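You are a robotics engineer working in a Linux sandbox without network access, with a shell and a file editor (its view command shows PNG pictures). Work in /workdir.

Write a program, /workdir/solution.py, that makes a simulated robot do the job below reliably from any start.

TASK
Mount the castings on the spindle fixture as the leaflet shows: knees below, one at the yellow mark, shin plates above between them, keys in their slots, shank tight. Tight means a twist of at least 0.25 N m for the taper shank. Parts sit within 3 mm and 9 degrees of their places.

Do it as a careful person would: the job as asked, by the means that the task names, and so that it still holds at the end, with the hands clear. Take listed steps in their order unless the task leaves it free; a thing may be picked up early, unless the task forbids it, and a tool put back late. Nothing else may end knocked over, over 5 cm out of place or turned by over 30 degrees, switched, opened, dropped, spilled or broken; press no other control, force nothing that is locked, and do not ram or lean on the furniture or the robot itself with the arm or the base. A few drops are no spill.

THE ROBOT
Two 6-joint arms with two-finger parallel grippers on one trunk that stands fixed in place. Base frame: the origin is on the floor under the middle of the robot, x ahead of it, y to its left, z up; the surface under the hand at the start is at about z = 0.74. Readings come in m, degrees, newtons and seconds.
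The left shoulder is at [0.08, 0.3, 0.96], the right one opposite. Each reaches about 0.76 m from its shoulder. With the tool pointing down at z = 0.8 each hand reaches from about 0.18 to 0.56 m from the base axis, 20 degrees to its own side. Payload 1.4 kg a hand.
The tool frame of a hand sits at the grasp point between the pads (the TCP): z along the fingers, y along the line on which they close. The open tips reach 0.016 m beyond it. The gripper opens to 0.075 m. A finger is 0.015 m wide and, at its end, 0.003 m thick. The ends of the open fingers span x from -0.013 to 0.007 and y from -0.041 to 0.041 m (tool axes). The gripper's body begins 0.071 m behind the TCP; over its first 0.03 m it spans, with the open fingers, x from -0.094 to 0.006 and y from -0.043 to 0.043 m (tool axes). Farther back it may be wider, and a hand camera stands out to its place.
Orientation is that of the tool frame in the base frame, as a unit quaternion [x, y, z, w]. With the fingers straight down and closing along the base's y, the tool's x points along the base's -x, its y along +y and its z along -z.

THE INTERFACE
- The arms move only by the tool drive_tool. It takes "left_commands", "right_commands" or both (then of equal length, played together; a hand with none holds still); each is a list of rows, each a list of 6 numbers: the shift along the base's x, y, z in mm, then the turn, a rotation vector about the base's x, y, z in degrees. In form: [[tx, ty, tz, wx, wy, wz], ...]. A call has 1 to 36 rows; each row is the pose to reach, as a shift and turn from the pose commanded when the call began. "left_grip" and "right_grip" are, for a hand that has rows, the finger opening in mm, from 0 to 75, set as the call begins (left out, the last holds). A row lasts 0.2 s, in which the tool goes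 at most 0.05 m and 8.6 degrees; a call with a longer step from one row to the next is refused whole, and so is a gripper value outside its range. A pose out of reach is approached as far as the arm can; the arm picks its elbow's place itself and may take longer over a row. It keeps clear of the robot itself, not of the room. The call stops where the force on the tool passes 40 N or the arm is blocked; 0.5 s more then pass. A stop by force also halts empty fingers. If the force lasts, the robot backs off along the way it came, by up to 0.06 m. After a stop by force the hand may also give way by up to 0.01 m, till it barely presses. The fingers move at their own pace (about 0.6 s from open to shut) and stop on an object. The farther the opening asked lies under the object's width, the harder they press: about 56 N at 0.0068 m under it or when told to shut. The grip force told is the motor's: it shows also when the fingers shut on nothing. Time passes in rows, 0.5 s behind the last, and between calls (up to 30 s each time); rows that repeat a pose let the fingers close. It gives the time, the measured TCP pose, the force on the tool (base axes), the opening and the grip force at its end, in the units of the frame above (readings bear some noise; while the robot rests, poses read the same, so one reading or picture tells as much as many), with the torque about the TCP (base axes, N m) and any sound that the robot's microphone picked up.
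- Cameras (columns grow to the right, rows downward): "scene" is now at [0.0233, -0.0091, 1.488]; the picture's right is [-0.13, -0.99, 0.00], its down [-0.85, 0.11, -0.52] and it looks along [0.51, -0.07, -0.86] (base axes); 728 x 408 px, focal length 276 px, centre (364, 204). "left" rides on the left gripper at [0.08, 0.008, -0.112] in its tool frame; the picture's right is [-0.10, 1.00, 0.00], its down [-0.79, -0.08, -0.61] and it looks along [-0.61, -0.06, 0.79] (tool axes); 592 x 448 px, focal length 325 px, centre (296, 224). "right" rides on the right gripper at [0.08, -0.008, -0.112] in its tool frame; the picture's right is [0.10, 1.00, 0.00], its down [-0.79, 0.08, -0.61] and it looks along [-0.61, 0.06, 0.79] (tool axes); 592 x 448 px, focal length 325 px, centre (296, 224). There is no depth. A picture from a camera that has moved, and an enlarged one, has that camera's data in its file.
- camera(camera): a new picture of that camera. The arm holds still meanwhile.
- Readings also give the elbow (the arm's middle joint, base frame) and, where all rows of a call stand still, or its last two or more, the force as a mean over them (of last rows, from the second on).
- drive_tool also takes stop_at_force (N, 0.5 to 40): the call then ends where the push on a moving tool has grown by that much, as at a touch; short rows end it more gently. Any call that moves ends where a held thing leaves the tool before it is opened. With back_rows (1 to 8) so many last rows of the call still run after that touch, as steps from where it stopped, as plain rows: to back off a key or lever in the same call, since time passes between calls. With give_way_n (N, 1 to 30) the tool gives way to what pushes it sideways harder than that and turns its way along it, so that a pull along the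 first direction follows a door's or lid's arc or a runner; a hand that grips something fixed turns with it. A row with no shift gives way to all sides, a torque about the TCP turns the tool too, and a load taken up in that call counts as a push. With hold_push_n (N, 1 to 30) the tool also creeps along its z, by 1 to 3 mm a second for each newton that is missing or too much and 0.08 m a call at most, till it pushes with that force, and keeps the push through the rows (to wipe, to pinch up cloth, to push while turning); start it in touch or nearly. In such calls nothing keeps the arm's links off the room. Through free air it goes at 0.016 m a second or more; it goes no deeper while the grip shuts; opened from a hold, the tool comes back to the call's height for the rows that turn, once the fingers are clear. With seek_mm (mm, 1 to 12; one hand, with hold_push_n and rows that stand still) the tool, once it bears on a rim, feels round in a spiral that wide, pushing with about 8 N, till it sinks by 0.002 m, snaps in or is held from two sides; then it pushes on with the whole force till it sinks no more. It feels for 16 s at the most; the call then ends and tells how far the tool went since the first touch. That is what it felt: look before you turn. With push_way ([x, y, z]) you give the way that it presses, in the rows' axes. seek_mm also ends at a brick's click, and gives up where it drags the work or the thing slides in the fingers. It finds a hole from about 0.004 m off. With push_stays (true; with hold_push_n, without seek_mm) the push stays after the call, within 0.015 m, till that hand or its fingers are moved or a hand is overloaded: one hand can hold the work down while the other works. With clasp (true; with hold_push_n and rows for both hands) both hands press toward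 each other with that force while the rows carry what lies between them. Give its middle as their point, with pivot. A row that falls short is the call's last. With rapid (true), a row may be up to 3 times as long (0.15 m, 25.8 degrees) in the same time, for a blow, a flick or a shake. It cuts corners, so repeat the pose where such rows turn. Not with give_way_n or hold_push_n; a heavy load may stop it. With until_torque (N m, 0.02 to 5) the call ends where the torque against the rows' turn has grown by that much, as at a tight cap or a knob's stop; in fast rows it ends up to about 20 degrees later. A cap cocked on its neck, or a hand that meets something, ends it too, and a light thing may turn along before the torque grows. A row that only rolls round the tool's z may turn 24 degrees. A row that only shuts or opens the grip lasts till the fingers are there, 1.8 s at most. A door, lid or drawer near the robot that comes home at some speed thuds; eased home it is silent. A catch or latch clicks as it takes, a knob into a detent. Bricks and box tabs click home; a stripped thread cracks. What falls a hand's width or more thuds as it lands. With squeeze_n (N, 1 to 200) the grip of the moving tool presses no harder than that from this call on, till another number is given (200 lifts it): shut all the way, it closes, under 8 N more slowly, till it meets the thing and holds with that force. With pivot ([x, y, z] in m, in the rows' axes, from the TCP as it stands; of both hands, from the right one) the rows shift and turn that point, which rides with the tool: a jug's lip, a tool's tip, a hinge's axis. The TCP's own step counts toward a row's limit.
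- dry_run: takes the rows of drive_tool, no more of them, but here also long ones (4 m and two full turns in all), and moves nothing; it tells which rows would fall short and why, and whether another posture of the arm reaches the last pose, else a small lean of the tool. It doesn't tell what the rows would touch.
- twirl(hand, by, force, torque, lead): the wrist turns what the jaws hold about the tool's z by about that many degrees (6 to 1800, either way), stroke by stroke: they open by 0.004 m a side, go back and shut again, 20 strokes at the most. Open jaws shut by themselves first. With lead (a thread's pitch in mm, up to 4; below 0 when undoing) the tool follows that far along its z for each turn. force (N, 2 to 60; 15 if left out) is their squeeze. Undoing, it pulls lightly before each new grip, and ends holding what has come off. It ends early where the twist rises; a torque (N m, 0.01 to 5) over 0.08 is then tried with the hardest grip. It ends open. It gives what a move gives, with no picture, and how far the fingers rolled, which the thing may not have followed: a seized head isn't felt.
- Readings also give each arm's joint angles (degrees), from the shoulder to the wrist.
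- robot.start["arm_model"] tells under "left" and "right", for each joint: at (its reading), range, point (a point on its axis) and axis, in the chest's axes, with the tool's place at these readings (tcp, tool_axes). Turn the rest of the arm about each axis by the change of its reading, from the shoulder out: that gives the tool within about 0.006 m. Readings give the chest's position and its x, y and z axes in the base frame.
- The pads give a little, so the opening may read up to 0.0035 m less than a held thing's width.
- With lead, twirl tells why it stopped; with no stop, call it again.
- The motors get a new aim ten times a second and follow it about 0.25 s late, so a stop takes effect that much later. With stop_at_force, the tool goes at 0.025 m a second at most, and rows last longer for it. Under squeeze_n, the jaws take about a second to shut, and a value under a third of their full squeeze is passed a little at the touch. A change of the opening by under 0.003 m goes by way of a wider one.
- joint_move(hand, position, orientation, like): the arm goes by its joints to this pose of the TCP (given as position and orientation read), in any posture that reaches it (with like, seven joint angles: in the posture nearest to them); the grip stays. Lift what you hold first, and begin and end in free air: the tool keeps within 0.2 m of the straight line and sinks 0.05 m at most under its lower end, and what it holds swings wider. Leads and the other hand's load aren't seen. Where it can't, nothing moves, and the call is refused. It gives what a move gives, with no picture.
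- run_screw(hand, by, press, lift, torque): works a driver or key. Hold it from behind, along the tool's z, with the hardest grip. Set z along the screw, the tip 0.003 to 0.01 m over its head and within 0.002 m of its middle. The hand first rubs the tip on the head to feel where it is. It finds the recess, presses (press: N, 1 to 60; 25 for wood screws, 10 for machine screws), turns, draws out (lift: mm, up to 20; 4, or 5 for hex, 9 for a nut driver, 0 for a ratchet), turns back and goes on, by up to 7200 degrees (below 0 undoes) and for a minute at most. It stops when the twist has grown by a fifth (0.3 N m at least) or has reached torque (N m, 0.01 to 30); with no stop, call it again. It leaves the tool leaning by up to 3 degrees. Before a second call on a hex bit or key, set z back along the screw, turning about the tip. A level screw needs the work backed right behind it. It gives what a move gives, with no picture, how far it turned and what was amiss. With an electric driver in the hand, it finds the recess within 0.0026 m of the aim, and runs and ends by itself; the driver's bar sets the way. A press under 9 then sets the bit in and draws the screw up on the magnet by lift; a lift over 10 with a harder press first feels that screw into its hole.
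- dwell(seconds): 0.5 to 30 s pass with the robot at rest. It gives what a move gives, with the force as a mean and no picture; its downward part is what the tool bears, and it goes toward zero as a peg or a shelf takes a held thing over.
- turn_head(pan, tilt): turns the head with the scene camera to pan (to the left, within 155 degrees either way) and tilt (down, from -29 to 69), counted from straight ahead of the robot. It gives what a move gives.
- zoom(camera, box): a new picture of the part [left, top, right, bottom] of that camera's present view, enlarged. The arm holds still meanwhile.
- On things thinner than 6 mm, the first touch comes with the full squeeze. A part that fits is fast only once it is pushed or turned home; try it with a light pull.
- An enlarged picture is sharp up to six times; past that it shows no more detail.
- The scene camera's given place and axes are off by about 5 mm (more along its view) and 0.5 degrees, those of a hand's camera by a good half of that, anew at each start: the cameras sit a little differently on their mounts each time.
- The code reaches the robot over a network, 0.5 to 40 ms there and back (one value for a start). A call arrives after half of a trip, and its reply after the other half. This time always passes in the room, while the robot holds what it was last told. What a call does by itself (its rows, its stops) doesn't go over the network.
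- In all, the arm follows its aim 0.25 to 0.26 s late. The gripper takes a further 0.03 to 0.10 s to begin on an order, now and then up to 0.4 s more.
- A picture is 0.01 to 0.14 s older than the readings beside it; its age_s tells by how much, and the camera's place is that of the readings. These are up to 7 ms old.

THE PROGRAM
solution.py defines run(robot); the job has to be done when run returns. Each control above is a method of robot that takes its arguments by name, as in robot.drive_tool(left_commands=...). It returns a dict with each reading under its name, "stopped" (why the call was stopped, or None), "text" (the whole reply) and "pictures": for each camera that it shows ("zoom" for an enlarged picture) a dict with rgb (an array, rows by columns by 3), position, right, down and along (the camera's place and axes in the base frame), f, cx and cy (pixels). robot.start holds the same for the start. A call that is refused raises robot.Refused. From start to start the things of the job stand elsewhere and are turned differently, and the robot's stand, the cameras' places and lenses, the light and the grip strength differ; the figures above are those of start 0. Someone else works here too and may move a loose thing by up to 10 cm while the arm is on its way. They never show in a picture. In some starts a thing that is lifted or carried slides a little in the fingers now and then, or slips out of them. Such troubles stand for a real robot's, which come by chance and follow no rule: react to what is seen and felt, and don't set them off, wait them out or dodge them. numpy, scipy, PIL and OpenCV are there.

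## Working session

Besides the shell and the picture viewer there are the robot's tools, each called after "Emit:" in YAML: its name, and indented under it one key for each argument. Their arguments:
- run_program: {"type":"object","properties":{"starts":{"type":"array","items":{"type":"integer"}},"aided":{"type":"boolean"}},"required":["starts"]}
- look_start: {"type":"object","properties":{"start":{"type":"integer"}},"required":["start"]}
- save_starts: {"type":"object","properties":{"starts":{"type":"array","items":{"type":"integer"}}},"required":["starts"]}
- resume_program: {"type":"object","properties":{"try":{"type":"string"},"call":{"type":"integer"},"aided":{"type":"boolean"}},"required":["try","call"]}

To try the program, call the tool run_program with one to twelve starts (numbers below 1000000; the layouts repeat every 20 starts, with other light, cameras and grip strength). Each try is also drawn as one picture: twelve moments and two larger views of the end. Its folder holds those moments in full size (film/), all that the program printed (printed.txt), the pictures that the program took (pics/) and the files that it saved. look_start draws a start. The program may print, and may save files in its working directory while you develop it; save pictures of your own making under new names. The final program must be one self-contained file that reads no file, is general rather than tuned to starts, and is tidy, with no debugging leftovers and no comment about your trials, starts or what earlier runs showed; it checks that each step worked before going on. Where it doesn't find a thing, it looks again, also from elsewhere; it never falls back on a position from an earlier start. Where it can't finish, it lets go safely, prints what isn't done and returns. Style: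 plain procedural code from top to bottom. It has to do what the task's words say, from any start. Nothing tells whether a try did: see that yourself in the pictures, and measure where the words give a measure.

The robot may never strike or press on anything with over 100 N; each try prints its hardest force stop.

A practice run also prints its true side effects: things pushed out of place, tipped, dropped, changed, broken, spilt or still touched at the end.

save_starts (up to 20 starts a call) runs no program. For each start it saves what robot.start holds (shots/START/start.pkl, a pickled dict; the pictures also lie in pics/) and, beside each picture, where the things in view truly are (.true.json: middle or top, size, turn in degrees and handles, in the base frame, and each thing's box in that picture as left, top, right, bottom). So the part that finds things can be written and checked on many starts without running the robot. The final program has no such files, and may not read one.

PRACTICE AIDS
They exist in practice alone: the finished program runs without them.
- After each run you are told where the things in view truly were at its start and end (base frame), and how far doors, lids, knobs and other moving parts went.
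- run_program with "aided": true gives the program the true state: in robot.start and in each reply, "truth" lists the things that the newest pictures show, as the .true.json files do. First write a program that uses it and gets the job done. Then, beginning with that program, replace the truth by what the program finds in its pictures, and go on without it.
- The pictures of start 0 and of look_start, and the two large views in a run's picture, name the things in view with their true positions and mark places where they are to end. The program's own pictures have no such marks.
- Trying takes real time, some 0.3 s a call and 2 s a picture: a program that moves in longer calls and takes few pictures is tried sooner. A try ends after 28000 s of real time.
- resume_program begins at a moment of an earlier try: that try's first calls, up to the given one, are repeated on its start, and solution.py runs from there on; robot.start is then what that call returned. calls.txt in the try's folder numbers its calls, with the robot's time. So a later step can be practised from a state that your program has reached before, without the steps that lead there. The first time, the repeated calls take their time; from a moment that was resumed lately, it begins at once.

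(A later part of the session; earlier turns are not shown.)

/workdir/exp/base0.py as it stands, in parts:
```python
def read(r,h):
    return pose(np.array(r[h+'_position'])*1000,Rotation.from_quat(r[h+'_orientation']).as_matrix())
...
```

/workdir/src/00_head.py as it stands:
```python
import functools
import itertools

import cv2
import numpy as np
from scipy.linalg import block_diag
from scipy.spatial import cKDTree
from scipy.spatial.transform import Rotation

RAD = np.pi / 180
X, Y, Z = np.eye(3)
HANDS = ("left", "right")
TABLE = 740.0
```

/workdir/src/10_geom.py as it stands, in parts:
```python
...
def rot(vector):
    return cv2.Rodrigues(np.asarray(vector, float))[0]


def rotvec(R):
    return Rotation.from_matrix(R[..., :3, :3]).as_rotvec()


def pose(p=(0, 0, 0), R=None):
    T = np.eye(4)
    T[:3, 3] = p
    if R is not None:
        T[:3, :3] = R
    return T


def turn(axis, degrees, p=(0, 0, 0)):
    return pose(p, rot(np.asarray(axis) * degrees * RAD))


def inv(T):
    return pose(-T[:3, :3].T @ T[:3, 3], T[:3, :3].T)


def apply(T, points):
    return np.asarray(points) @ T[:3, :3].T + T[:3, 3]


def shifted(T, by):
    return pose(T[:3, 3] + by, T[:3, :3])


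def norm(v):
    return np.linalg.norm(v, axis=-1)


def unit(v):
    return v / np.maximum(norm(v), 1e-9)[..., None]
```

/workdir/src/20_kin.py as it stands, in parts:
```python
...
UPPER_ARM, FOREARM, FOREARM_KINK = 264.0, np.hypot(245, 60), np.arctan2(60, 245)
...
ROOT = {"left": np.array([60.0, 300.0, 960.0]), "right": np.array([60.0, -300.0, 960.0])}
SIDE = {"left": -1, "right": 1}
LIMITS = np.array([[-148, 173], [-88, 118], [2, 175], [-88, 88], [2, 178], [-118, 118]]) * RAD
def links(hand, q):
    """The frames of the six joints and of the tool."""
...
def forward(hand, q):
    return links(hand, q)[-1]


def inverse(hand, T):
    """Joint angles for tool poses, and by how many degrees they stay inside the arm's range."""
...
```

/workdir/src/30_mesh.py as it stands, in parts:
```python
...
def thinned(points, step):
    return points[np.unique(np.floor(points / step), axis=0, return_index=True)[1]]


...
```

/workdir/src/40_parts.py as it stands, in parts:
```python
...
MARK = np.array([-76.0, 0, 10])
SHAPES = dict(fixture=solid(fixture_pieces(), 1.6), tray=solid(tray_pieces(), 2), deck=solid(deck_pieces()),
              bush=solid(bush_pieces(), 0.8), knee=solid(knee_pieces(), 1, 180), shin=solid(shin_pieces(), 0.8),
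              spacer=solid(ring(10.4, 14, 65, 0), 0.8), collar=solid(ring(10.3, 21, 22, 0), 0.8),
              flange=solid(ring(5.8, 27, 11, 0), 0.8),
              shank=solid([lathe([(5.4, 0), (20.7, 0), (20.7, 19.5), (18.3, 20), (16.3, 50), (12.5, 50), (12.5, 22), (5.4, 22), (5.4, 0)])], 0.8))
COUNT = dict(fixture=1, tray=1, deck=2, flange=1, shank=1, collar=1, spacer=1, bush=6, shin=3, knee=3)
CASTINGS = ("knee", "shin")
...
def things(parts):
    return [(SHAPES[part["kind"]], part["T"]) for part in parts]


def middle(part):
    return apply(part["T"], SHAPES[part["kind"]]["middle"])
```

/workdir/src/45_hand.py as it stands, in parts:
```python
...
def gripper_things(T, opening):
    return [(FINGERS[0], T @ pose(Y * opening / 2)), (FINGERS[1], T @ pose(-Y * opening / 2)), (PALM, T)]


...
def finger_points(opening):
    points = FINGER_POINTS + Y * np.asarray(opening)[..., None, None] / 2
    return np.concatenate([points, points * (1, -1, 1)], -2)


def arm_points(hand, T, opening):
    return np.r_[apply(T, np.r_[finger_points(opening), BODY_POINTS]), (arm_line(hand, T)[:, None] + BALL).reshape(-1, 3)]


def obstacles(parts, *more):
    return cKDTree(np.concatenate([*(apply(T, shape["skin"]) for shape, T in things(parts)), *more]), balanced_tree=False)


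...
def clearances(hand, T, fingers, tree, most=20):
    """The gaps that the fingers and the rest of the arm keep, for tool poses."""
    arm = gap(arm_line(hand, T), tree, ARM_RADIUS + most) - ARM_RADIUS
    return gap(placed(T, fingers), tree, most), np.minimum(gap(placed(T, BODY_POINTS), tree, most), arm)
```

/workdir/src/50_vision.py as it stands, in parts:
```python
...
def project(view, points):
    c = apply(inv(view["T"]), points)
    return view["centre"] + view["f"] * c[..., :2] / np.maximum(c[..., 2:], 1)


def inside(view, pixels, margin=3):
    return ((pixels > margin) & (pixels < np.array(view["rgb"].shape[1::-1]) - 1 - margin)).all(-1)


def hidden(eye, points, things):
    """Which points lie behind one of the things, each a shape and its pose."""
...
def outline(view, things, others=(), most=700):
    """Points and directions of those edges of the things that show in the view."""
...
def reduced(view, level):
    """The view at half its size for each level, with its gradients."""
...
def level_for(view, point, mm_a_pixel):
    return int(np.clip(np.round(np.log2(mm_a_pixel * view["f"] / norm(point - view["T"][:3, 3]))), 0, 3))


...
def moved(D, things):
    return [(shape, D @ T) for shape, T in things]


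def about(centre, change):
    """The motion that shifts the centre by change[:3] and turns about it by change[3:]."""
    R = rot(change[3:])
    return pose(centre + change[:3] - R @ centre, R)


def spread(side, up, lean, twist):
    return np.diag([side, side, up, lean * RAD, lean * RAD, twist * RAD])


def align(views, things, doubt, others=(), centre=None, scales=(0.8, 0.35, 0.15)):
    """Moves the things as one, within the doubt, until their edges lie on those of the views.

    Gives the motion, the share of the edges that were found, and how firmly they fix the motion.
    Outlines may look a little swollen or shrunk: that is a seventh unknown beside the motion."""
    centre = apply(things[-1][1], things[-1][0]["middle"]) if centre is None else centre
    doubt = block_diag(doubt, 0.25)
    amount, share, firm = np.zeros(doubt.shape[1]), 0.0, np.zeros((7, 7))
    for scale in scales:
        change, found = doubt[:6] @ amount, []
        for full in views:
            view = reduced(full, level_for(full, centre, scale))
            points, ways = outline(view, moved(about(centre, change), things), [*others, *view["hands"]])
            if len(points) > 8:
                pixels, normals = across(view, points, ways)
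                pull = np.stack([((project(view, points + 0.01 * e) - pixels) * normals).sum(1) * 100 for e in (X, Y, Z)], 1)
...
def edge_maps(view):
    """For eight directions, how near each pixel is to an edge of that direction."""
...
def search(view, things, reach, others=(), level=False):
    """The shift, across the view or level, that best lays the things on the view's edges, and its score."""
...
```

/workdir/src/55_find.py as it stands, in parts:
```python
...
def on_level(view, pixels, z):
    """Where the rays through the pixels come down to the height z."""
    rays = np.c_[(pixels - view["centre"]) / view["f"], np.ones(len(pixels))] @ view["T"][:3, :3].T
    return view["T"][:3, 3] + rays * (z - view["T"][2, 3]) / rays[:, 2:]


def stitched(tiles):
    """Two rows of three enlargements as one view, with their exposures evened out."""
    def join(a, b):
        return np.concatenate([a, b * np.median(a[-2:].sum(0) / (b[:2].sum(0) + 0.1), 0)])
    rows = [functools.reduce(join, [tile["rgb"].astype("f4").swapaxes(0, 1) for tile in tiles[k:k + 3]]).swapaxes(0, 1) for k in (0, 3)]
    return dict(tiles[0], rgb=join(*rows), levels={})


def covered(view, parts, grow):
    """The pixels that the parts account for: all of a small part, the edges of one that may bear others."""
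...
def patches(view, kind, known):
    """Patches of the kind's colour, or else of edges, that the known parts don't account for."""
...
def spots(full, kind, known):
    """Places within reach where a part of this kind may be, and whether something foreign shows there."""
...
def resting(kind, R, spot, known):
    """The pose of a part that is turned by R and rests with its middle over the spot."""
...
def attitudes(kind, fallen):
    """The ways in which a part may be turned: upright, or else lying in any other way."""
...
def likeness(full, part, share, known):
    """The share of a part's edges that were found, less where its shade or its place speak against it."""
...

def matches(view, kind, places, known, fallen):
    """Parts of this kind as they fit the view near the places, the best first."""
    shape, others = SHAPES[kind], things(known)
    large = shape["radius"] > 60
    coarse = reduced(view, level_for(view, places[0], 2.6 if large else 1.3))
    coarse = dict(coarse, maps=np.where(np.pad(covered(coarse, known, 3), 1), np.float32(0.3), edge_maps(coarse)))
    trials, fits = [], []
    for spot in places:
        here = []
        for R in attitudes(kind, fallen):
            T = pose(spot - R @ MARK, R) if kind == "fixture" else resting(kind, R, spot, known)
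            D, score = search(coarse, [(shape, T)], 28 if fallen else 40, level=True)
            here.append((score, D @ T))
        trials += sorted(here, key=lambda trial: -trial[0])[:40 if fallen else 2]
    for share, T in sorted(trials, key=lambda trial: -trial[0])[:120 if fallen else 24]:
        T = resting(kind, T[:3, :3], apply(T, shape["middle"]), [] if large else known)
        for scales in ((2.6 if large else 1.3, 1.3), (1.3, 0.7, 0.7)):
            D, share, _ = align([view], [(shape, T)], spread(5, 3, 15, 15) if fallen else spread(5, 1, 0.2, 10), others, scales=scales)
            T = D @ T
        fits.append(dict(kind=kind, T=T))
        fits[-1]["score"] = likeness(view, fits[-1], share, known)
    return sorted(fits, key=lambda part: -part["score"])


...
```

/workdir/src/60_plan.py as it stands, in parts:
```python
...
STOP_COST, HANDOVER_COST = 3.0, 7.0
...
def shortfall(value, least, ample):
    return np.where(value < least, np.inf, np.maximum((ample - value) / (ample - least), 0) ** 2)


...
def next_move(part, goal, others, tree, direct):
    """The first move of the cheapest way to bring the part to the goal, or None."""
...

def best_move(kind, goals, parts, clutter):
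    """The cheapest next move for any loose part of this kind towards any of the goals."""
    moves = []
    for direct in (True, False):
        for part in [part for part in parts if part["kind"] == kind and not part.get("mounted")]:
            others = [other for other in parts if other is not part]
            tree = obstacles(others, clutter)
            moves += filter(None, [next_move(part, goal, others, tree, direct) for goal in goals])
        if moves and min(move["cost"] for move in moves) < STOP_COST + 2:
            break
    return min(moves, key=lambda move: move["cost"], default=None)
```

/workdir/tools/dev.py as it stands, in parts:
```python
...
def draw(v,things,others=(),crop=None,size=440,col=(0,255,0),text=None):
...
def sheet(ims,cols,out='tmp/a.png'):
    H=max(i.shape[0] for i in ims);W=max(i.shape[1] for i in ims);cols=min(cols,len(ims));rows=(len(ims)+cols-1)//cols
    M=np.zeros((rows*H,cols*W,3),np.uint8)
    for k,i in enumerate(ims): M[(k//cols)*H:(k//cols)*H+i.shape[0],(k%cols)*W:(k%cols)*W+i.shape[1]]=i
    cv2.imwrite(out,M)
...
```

```bash
cd /workdir; python3 - <<'E'
s=open('src/60_plan.py').read()
old=s[s.index('def best_move'):]
new='''def best_move(kind, goal):
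    """The cheapest next move of a loose part towards the goal. Parts that the growing stack would shut in go first."""
    loose = [part for part in PARTS if part["kind"] == kind and not part.get("mounted")]
    close = [norm(part["T"][:2, 3] - PARTS[0]["T"][:2, 3]) < 110 + SHAPES[kind]["radius"] for part in loose]
    moves = []
    for urgent, direct in itertools.product((True, False), repeat=2):
        for part in [part for part, is_close in zip(loose, close) if is_close == urgent]:
            others = apart_from(part)
            moves += filter(None, [next_move(part, goal, others, obstacles(others), direct)])
        if any(move["cost"] < (STOP_COST + 2 if direct else 12) for move in moves):
            break
    return min(moves, key=lambda move: move["cost"], default=None)


'''
open('src/60_plan.py','w').write(s.replace(old,new))
s=open('src/45_hand.py').read()
open('src/45_hand.py','w').write(s.replace("things(parts)), *more]","things(parts)), *CLUTTER, *more]"))
s=open('src/40_parts.py').read()
open('src/40_parts.py','w').write(s+'''def apart_from(*parts):
    return [other for other in PARTS if not any(other is part for part in parts)]


''')
open('src/00_head.py','a').write('''
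PARTS = []      # what has been found, the fixture first: each with its kind and its pose T
CLUTTER = []    # points on the other things that stand on the table
ARMS = {}       # for each hand: its readings, its command, and what is known of its errors


''')
s=open('src/55_find.py').read()
old=s[s.index('def matches'):]
new='''def matches(views, kind, places, known, turns):
    """Parts of this kind as they fit the views near the places, the best first."""
    shape, others = SHAPES[kind], things(known)
    large, fits = shape["radius"] > 60, []
    for view in views:
        coarse = reduced(view, level_for(view, places[0], 2.6 if large else 1.3))
        coarse = dict(coarse, maps=np.where(np.pad(covered(coarse, known, 3), 1), np.float32(0.3), edge_maps(coarse)))
        trials = []
        for spot in places:
            here = []
            for R in turns:
                T = pose(spot - R @ MARK, R) if kind == "fixture" else resting(kind, R, spot, known)
                D, score = search(coarse, [(shape, T)], 40 if len(turns) < 100 else 28, level=True)
                here.append((score, D @ T))
            trials += sorted(here, key=lambda trial: -trial[0])[:2 + len(turns) // 50]
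        for share, T in sorted(trials, key=lambda trial: -trial[0])[:30]:
            T = resting(kind, T[:3, :3], apply(T, shape["middle"]), [] if large else known)
            doubt = spread(5, 1, 0.2, 10) if T[2, 2] > 0.99 and len(views) == 1 else spread(5, 5, 12, 12)
            for used, scales in (([view], (2.6 if large else 1.3, 1.3)), (views, (2.6, 1.3)[len(views) == 1:] + (0.7, 0.7))):
                D, share, _ = align(used, [(shape, T)], doubt, others, scales=scales)
                T = D @ T
            fits.append(dict(kind=kind, T=T))
            fits[-1]["score"] = max(likeness(each, fits[-1], share, known) for each in views)
    return sorted(fits, key=lambda part: -part["score"])


def find(view, kind, count, known):
    """Up to so many more upright parts of this kind in the view."""
    found, sure = [], dict(tray=0.4).get(kind, 0.59)
    for foreign, enough in ((False, sure), (True, sure), (False, sure if kind == "knee" else 0.78 * sure)):
        places = [spot for spot, amid in spots(view, kind, known + found) if amid == foreign] if len(found) < count else []
        for part in matches([view], kind, places, known + found, attitudes(kind, False)) if places else ():
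            if len(found) < count and part["score"] > enough and all(
                    norm(middle(part) - middle(other)) > 0.8 * SHAPES[kind]["radius"] for other in found):
                found.append(part)
    return found


def clutter(full, known):
    """Points on the near sides of the foreign things at the back of the table."""
    view, feet = reduced(full, 1), [np.zeros((0, 3))]
    for pixels, foreign in patches(view, None, known):
        if foreign and len(pixels) > 800 and pixels[:, 1].mean() < len(view["rgb"]) / 2:
            lowest = pixels[::-1][np.unique(pixels[::-1, 0], return_index=True)[1]]
            feet.append(on_level(view, lowest[::3] - (0, 3), TABLE))
    return np.concatenate([foot + (0.15 * z, 0, z) for foot in feet for z in range(0, 200, 6)])


'''
open('src/55_find.py','w').write(s.replace(old,new))
s=open('src/40_parts.py').read()
open('src/40_parts.py','w').write(s.replace("bush=6, shin=3, knee=3)","shin=3, knee=3, bush=6)"))
E
cat > src/65_arm.py <<'E'
# ---------------------------------------------------------------- where the hands truly are

# The unknown errors of an arm: offset, sag under gravity and backlash of each joint, the pose of its base,
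# the place of its tool, and a small rest that changes from pose to pose.
OFFSET, SAG, BACKLASH, BASE, TIP, REST = slice(0, 6), slice(6, 12), slice(12, 18), slice(18, 24), slice(24, 27), slice(27, 33)
ERROR_SPREAD = np.r_[np.array([0.8, 0.6, 1, 2, 2, 2.5, 0, 0.15, 0.5, 0.5, 0.8, 0.4, 0.15, 0.04, 0.03, 0.04, 0.1, 0.1]) * RAD,
                     8, 8, 2, 0.2 * RAD, 0.2 * RAD, 0, 2, 2, 2, np.diag(spread(0.7, 0.7, 0.2, 0.2))]


def joint_terms(hand, q):
    """How each joint moves the tool, and the torque of the arm's weight on it."""
    frames, s = links(hand, q), SIDE[hand]
    axes = np.array([T[:3, :3] @ axis for T, axis in zip(frames, (Z * s, Y, Y, Y, X * s, Z * s))])
    p = np.array([T[:3, 3] for T in frames])
    centres = np.array([p[0], (p[1] + p[2]) / 2, (p[2] + p[3]) / 2, apply(frames[3], (0, 0, 55)), p[4], apply(frames[5], (5, 0, 75))])
    weights = np.array([0, 1.4, 1.0, 0.47, 0.4, 0.7]) * 9.81e-3
    torque = [-weights[j:] @ (centres[j:] - p[j]) @ np.cross(Z, axes[j]) for j in range(6)]
    return np.c_[np.cross(axes, p[6] - p[:6]), axes].T, np.array(torque)


def true_pose(hand, T):
    """Where the tool is when it reads T."""
    arm, q = ARMS[hand], inverse(hand, T)[0]
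    e = arm["error"]
    q = q + e[OFFSET] + e[SAG] * joint_terms(hand, q)[1] + e[BACKLASH] * arm["play"]
    T = about(ROOT[hand], e[BASE]) @ forward(hand, q) @ pose(e[TIP])
    return about(T[:3, 3], e[REST]) @ T


def joints_for(hand, T):
    """The joint readings at which the tool truly is at T, or as near as it gets."""
    arm = ARMS[hand]
    e = arm["error"]
    q = inverse(hand, inv(about(ROOT[hand], e[BASE])) @ about(T[:3, 3], -e[REST]) @ T @ pose(-e[TIP]))[0]
    q = q - e[OFFSET] - e[SAG] * joint_terms(hand, q)[1] - e[BACKLASH] * arm["play"]
    q[2] = max(q[2], FOREARM_KINK + 8 * RAD)
    return np.clip(q, *LIMITS.T)


def tool(hand):
    return true_pose(hand, ARMS[hand]["read"])


def error_effect(hand):
    """How each of the errors shifts and turns the tool where it is now."""
    arm, T = ARMS[hand], tool(hand)
    J, torque = joint_terms(hand, inverse(hand, T)[0])
    base = np.eye(6)
    base[:3, 3:] = np.cross(np.eye(3), T[:3, 3] - ROOT[hand]).T
    return np.c_[J, J * torque, J * arm["play"], base, np.r_[T[:3, :3], np.zeros((3, 3))], np.eye(6)]


def difference(T, start):
    """The shift and the turn that lead from the start to T."""
    return np.r_[T[:3, 3] - start[:3, 3], rotvec(T[:3, :3] @ start[:3, :3].T)]


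def changed(T, change):
    return about(T[:3, 3], change) @ T


def reading(reply, hand):
    return pose(np.array(reply[hand + "_position"]) * 1000, Rotation.from_quat(reply[hand + "_orientation"]).as_matrix())


def take_readings(reply, hand, path):
    """Notes where a hand got to along the path of commands; what it holds went with it."""
    arm, T = ARMS[hand], reading(reply, hand)
    q = inverse(hand, np.array([arm["read"], *path, T]))[0]
    q[1:-1] += q[-1] - q[-2]
    step = difference(T, arm["read"])
    for change in np.diff(q if norm(step[:3]) > 8 else q[[0, -1]], axis=0):
        arm["play"] = np.clip(arm["play"] - change / (0.3 * RAD), -1, 1)
    keep = np.ones(len(ERROR_SPREAD))
    keep[REST] = 0.95 * np.exp(-norm(step[:3]) / 200 - norm(step[3:]) / 0.7)
    arm["error"] = arm["error"] * keep
    arm["doubt"] = arm["doubt"] * np.outer(keep, keep) + np.diag((1 - keep ** 2 + 1e-5) * ERROR_SPREAD ** 2)
    arm.update(read=T, opening=reply[hand + "_grip_width"] * 1000, twist=reply[hand + "_moment"][2])
    if arm["part"]:
        arm["part"]["T"] = tool(hand) @ arm["hold"]


# ---------------------------------------------------------------- moving

def drive(robot, hand, path, grip=None, **options):
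    """Sends a hand along commanded poses. False if it was stopped."""
    arm = ARMS[hand]
    if grip is not None:
        options[hand + "_grip"] = float(grip)
    for k in range(0, len(path), 36):
        rows = [(difference(T, arm["command"]) / (1, 1, 1, RAD, RAD, RAD)).tolist() for T in path[k:k + 36]]
        reply = robot.drive_tool(**{hand + "_commands": rows}, **options)
        take_readings(reply, hand, path[k:k + 36])
        if reply["stopped"] or "out of reach" in reply["text"]:
            arm["command"] = arm["read"]
            return False
        arm["command"] = path[k:k + 36][-1]
    return True


def paced(poses, pace):
    """Rows through the poses, at most so many mm apart, that start and end gently."""
    steps = np.array([difference(b, a) for a, b in zip(poses, poses[1:])])
    marks = np.r_[0, np.cumsum(np.maximum(norm(steps[:, :3]) / pace, norm(steps[:, 3:]) / (7.5 * RAD)) + 1e-6)]
    count = int(marks[-1] + 2.3)
    speeds = np.minimum(1, np.minimum(np.arange(count) + 1.5, np.arange(count, 0, -1)) / 2.5)
    at = np.interp(np.cumsum(speeds) / speeds.sum() * marks[-1], marks, np.arange(len(marks))) - 1e-9
    return [changed(poses[int(a)], steps[int(a)] * (a % 1)) for a in at]


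def command_for(hand, q):
    """The pose to command so that the soft joints come to rest at q."""
    return changed(forward(hand, q), ARMS[hand]["trim"])


def glide(robot, hand, T, pace=12, grip=None, **options):
    return drive(robot, hand, paced([ARMS[hand]["command"], command_for(hand, joints_for(hand, T))], pace), grip, **options)


def trim(hand, T, gain=0.9):
    """Learns from a miss of the pose T how far the tool trails its command."""
    limit = np.diag(spread(5, 5, 2, 2))
    ARMS[hand]["trim"] = np.clip(ARMS[hand]["trim"] + gain * np.clip(difference(T, tool(hand)), -2 * limit, 2 * limit), -3 * limit, 3 * limit)


def settle(robot, hand, T, within, tries=3):
    """Corrects the tool until it is so near to T; gives how far off it stays."""
    for _ in range(tries):
        if norm(difference(T, tool(hand))[:3]) > within:
            trim(hand, T)
            glide(robot, hand, T, 4)
    return norm(difference(T, tool(hand))[:3])


def other(hand):
    return HANDS[hand == "left"]


def route(hand, T, opening):
    """Joint angles on a short way to T that keeps clear of everything, and by how much it fails to."""
    arm, start = ARMS[hand], tool(hand)
    tree = obstacles(apart_from(arm["part"]), arm_points(other(hand), tool(other(hand)), ARMS[other(hand)]["opening"]))
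    probes = finger_points(max(opening, arm["opening"]))
    if arm["part"]:
        probes = np.r_[probes, apply(arm["hold"], thinned(SHAPES[arm["part"]["kind"]]["skin"], 9))]
    vias = [[np.clip(inverse(hand, shifted(end, up * Z - back * unit((end[:3, 3] - ROOT[hand]) * (1, 1, 0))))[0], *LIMITS.T)
             for up, back in ((0, 0), (35, 8), (80, 20), (150, 50), (230, 110), (30, 60), (90, 130))] for end in (start, T)]
    ways = [np.array([vias[0][0], a, b, vias[1][0]]) for a, b in itertools.product(*vias)]
    spans = [norm(np.diff(way, axis=0) * (450, 350, 300, 200, 170, 100)) for way in ways]
    best = (np.inf, None, None)
    for span, way in sorted(zip(spans, ways), key=lambda pair: pair[0].sum()):
        if span.sum() < best[0]:
            q = np.concatenate([np.linspace(a, b, int(length / 25) + 2)[1:] for a, b, length in zip(way, way[1:], span)])
            tools = np.array([forward(hand, each) for each in [way[0], *q]])
            gaps = np.array(clearances(hand, tools, probes, tree, 25))
            wanted = np.minimum(*(gaps[:, [k]] + 0.3 * norm(tools[:, :3, 3] - tools[k, :3, 3]) for k in (0, -1)))
            lack = np.maximum(1 - (gaps + 1) / np.clip(wanted, 3, 25), 0)
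            cost = span.sum() + 1500 * lack.max() ** 2 + 100 * (lack ** 2).sum()
            if cost < best[0]:
                best = (cost, tools[1:], lack.max())
    return best[1:]


def travel(robot, hand, T, grip=None):
    """Takes a hand through free air to T."""
    arm = ARMS[hand]
    for _ in range(3):
        way, lack = route(hand, T, grip or 0)
        log("travel", hand, T[:3, 3], "lack", lack)
        path = paced([arm["command"], *(command_for(hand, joints_for(hand, each)) for each in way)], 24 if arm["part"] else 34)
        if drive(robot, hand, path, grip) or norm(difference(T, tool(hand))[:3]) < 25:
            break


E
cat > src/70_look.py <<'E'
# ---------------------------------------------------------------- looking

def camera_pose(picture):
    axes = np.array([picture["right"], picture["down"], picture["along"]]).T
    return pose(np.array(picture["position"]) * 1000, Rotation.from_matrix(axes).as_matrix())


def view_of(picture, T, hands=()):
    return dict(rgb=picture["rgb"], f=picture["f"], centre=np.array([picture["cx"], picture["cy"]]) - 0.5, T=T, hands=list(hands), levels={})


def start_arm(robot, hand):
    """Sets up a hand's state; the fingers in its own picture tell how its camera is mounted."""
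    T, picture = reading(robot.start, hand), robot.start["pictures"][hand]
    view, opening = view_of(picture, inv(T) @ camera_pose(picture)), robot.start[hand + "_grip_width"] * 1000
    fingers = gripper_things(np.eye(4), opening)[:2]
    D = search(reduced(view, 1), fingers, 10)[0]
    D = align([view], moved(D, fingers), spread(4, 4, 0.3, 0.3), centre=view["T"][:3, 3], scales=(2, 1, 0.5, 0.3))[0] @ D
    ARMS[hand] = dict(read=T, command=T, trim=np.zeros(6), opening=opening, part=None, play=np.zeros(6), lens=view, mount=inv(D) @ view["T"],
                      error=np.zeros(len(ERROR_SPREAD)), doubt=np.diag(ERROR_SPREAD ** 2))


def aim(view, hand):
    view.update(T=tool(hand) @ ARMS[hand]["mount"], hands=[thing for each in HANDS for thing in gripper_things(tool(each), ARMS[each]["opening"])])
    return view


def snap(robot, hand, point, size):
    """A picture from a hand's camera that spans so many mm round the point."""
    lens = aim(ARMS[hand]["lens"], hand)
    frame = np.array(lens["rgb"].shape[1::-1])
    half = frame / 2 * np.clip(lens["f"] * size / norm(point - lens["T"][:3, 3]) / frame[1], 1 / 6, 0.999)
    centre = np.clip(project(lens, point), half, frame - half)
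    return aim(view_of(robot.zoom(camera=hand, box=np.r_[centre - half, centre + half].tolist())["pictures"]["zoom"], None), hand)


def take_bearings(view, hand, landmarks, rough=False):
    """Learns the arm's errors from where the landmarks show in its camera's view (a Kalman step)."""
    arm, A = ARMS[hand], error_effect(hand)
    others = things(apart_from(*landmarks))
    points = outline(view, things(landmarks), others + view["hands"], 300)[0]
    if len(points) < 40:
        return 0.0
    centre = np.median(points, 0)
    A[:3] += np.cross(A[3:].T, centre - tool(hand)[:3, 3]).T
    S = A @ arm["doubt"] @ A.T
    reach = 3 * np.sqrt(np.trace(S[:3, :3]))
    D = search(reduced(view, level_for(view, centre, 1.3)), things(landmarks), reach, others + view["hands"])[0] if reach > 9 else np.eye(4)
    first = np.linalg.solve(np.linalg.cholesky(S), S[:, :3] @ np.linalg.solve(S[:3, :3], D[:3, 3]))
    D, share, firm = align([view], things(landmarks), np.linalg.cholesky(S), others, centre, (4, 2.6, 1.3, 1.3, 0.6, 0.3)[0 if rough else 3:], first)
    change = np.r_[apply(D, centre) - centre, rotvec(D)]
    log("bearings", hand, share, change[:3], change[3:] / RAD, "reach", reach)
    if share > 0.33:
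        arm["error"] = arm["error"] - arm["doubt"] @ A.T @ np.linalg.solve(S, change)
        if not rough:
            firm = np.linalg.solve(np.eye(6) + firm @ (S + spread(0.2, 0.2, 0.1, 0.1) ** 2), firm)
            arm["doubt"] = arm["doubt"] - arm["doubt"] @ A.T @ (firm + firm.T) / 2 @ A @ arm["doubt"]
        aim(view, hand)
        if arm["part"]:
            arm["part"]["T"] = tool(hand) @ arm["hold"]
    return share


def measure(views, part, doubt, reach=0, centre=None):
    """Corrects a part's pose from the views if they show it there; gives the share of its edges that they show."""
    others, fits = things(apart_from(part)), []
    starts = [np.eye(4)] + [search(reduced(view, level_for(view, middle(part), 0.8)), things([part]), reach, others + view["hands"])[0]
                            for view in views if reach]
    for D in [D for k, D in enumerate(starts) if k == 0 or norm(D[:3, 3]) > 2]:
        E, share, _ = align(views, moved(D, things([part])), doubt, others, centre, (1.2, 0.6, 0.3, 0.3))
        fits.append((share, E @ D))
    share, D = max(fits, key=lambda fit: fit[0])
    log("measure", part["kind"], share, apply(D, middle(part)) - middle(part), rotvec(D) / RAD, views=views, part=part, D=D)
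    if share > SEEN[part["kind"]]:
        part["T"] = D @ part["T"]
    return share > SEEN[part["kind"]]


SEEN = dict(fixture=0.3, tray=0.25, deck=0.35, bush=0.35, knee=0.3, shin=0.3, spacer=0.35, collar=0.35, flange=0.35, shank=0.35)


def looking_pose(point, way, slope, distance):
    """The tool pose in which its camera looks past the fingers at the point, in that direction and so steeply down."""
    T = turn(Z, way) @ turn(Y, 105 + slope)
    return shifted(T, point - distance * rot(Z * way * RAD) @ rot(Y * slope * RAD) @ X - apply(T, (80, 0, -112)))


def watch(robot, hand, points, others, keep_off=(), across=None, distances=(330, 400, 470)):
    """Puts a hand where its camera sees the points past the other things, crosswise to a direction if one is given."""
    centre, now = points.mean(0), tool(hand)
    tools = np.array([now] + [looking_pose(centre, *each) for each in itertools.product(range(-120, 121, 10), (20, 30, 40, 52), distances)])
    tree = obstacles(PARTS, *keep_off)
    costs = 2 * shortfall(inverse(hand, tools)[1], 3, 15)
    k = np.flatnonzero(np.isfinite(costs))
    costs[k] += 3 * shortfall(np.minimum(*clearances(hand, tools[k], finger_points(75), tree, 70)), 30, 70)
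    for k in np.flatnonzero(np.isfinite(costs)):
        lens = dict(ARMS[hand]["lens"], T=tools[k] @ ARMS[hand]["mount"])
        ray = centre - lens["T"][:3, 3]
        lost = hidden(lens["T"][:3, 3], points - 14 * unit(ray), others + gripper_things(tools[k], 75)) | ~inside(lens, project(lens, points), 25)
        costs[k] += 6 * lost.mean() + norm(ray) / 200 + norm(tools[k, :3, 3] - now[:3, 3]) / 1000 + 0.4 * (k > 0)
        if across is not None:
            costs[k] += 4 * (unit(ray) @ across) ** 2
    log("watch", hand, costs.min(), costs[0])
    if not np.isfinite(costs).any():
        park(robot, hand)
    elif costs.argmin():
        travel(robot, hand, tools[costs.argmin()], 75)
    return np.isfinite(costs).any()


def park(robot, hand):
    """Swings a hand aside, out of the head camera's view of the table."""
    T = turn(Z, -72 * SIDE[hand], (170, -620 * SIDE[hand], 1000)) @ turn(Y, 160)
    if norm(difference(T, tool(hand))[:3]) > 40:
        travel(robot, hand, T)


def overview(robot, T=None):
    """An enlarged view of the whole table from the head, with the hands aside."""
    for hand in HANDS:
        park(robot, hand)
    picture = robot.start["pictures"]["scene"]
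    frame = np.array(picture["rgb"].shape[1::-1])
    size = frame * picture["f"] / 1200
    corners = [frame / 2 + size * (i, j) for j in (-1, 0) for i in (-1.5, -0.5, 0.5)]
    tiles = [robot.zoom(camera="scene", box=np.r_[corner, corner + size].tolist())["pictures"]["zoom"] for corner in corners]
    return stitched([view_of(tile, camera_pose(tile) if T is None else T) for tile in tiles])


def find_fixture(robot):
    """Finds the fixture and its yellow mark. As it stands level on the table, it tells how the head camera truly sits."""
    for pan, tilt in ((0, 58), (0, 54), (12, 60), (-12, 60)):
        robot.turn_head(pan=pan, tilt=tilt)
        view = overview(robot)
        for fixture in find(view, "fixture", 1, []):
            seen = align([view], things([fixture]), spread(5, 8, 0.7, 1), scales=(1.3, 0.7, 0.7))[0] @ fixture["T"]
            level = turn(Z, np.arctan2(seen[1, 0], seen[0, 0]) / RAD, (*seen[:2, 3], TABLE))
            view["T"] = level @ inv(seen) @ view["T"]
            PARTS.append(dict(kind="fixture", T=level, mounted=True, head=view["T"]))
            return view
    return None


def missing(kind):
    return COUNT[kind] - sum(part["kind"] == kind for part in PARTS)


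def survey(robot, view=None):
    """Finds all loose parts anew from the head camera."""
    view = view or overview(robot, PARTS[0]["head"])
    for part in [part for part in PARTS if not part.get("mounted")]:
        others = apart_from(part)
        points = outline(view, things([part]), (), 200)[0]
        if part.get("lost") or hidden(view["T"][:3, 3], points, things(others)).mean() < 0.5:
            D, share, _ = align([view], things([part]), spread(3, 0.3, 0.2, 4), things(others), scales=(1.3, 0.7, 0.7))
            part["T"] = D @ part["T"]
            if part.get("lost") or share < (0.4 if part["kind"] == "tray" else 0.5):
                PARTS[:] = others
    for kind in COUNT:
        PARTS.extend(find(view, kind, missing(kind), PARTS))
    CLUTTER[:] = [clutter(view, PARTS)]
    log("survey", [(kind, missing(kind)) for kind in COUNT if missing(kind)], views=[view])
    return view


def calibrate(robot, hand):
    """Looks at the fixture from a few sides to learn the arm's errors."""
    centre = PARTS[0]["T"][:3, 3] + 40 * Z
    bearing = np.arctan2(*(centre - ROOT[hand])[1::-1]) / RAD
    for k, (way, slope) in enumerate(((45, 50), (0, 50), (20, 35))):
        travel(robot, hand, looking_pose(centre, bearing + SIDE[hand] * way, slope, 380), 75)
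        view = snap(robot, hand, centre, 400)
        if k < 2:
            take_bearings(view, hand, PARTS[:1], rough=True)
        take_bearings(view, hand, PARTS)
    park(robot, hand)


E
python3 - <<'E'
s=open('src/50_vision.py').read()
s=s.replace("scales=(0.8, 0.35, 0.15)):","scales=(0.8, 0.35, 0.15), first=np.zeros(6)):").replace("amount, share, firm = np.zeros(doubt.shape[1]), 0.0","amount, share, firm = np.r_[first, 0], 0.0")
open('src/50_vision.py','w').write(s)
E
cat > tmp/t.py <<'E'
exec(open('/workdir/tools/dev.py').read())
import types
out=[];ims=[]
for s in range(20):
    st=pickle.load(open(f'shots/{s}/start.pkl','rb'))
    for h in HANDS:
        start_arm(types.SimpleNamespace(start=st),h); a=ARMS[h]; d=difference(a['mount'],a['lens']['T']); v=dict(a['lens'],T=a['mount']); F=gripper_things(np.eye(4),a['opening'])[:2]
        out.append(np.r_[d[:3],d[3:]/RAD,align([v],F,spread(.1,.1,.01,.01),scales=(.3,))[1]])
        if s==3: v['rgb']=(255*(v['rgb']/255.)**.6).astype('u1'); ims.append(draw(v,F)[170:])
out=np.array(out); print(out.mean(0),out.std(0),out[:,6].min(),out[[2,3,34,35]]); sheet(ims,2)
E
rm tmp/a.png; timeout 100 python3 tmp/t.py
```

```text
[-4.33 -0.17  0.94 -0.02  0.25  0.03  0.22] [2.7  2.22 2.77 0.37 0.09 0.41 0.03] 0.17963519109490966 [[-11.24   0.1    7.14   0.42   0.21  -0.45   0.22]
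 [ -4.92  -1.82   7.87  -0.38   0.29   0.62   0.25]
 [ -5.18   2.41   0.3    0.37   0.22  -0.55   0.21]
 [ -3.82   1.35  -0.01  -0.55   0.38   0.54   0.19]]src/50_vision.py:68: RuntimeWarning: divide by zero encountered in scalar divide
  return int(np.clip(np.round(np.log2(mm_a_pixel * view["f"] / norm(point - view["T"][:3, 3]))), 0, 3))
```

View /workdir/tmp/a.png

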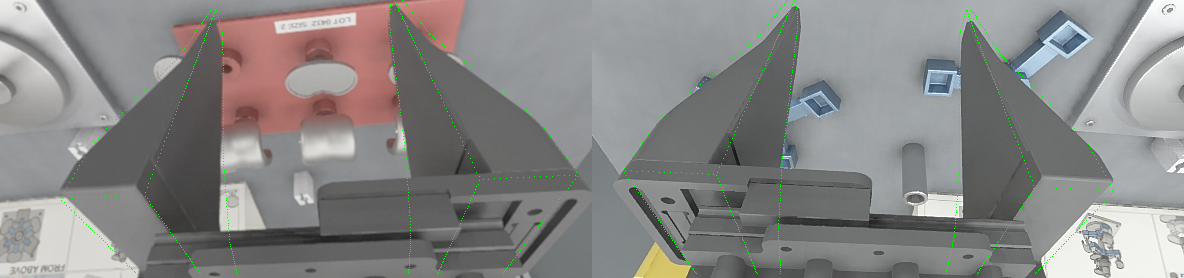

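```bash
cd /workdir && ls src tools exp tmp runs && wc -l src/*
```

```text
exp:
base0.py
e1.py
e2.py
e3.py
e4.py
e5.py
e6.py
rec.py

runs:
001_start0
003_start17
004_start17
005_start1
005_start17
006_start17
007_start17
008_start17
009_start0
009_start1
009_start10
009_start11
009_start2
009_start3
009_start4
009_start5
009_start6
009_start7
009_start8
009_start9
010_start13
010_start15
010_start16
010_start17

src:
00_head.py
10_geom.py
20_kin.py
30_mesh.py
40_parts.py
45_hand.py
50_vision.py
55_find.py
60_plan.py
65_arm.py
70_look.py

tmp:
a.png
b.png
c.png
cal.pkl
cast.py
d.png
fallen.py
grip.py
lay0.pkl
lay1.pkl
lay10.pkl
lay11.pkl
lay13.pkl
lay15.pkl
lay16.pkl
lay17.pkl
lay2.pkl
lay3.pkl
lay4.pkl
lay5.pkl
lay6.pkl
lay7.pkl
lay8.pkl
lay9.pkl
o0.png
o1.png
plan.py
surv.py
t.py
t2.py

tools:
crops.py
dev.py
lay.py
mk.sh
mont.py
pfit.py
t_kin.py
   19 src/00_head.py
   40 src/10_geom.py
   53 src/20_kin.py
   51 src/30_mesh.py
  101 src/40_parts.py
   51 src/45_hand.py
  179 src/50_vision.py
  144 src/55_find.py
  160 src/60_plan.py
  174 src/65_arm.py
  178 src/70_look.py
 1150 total
```

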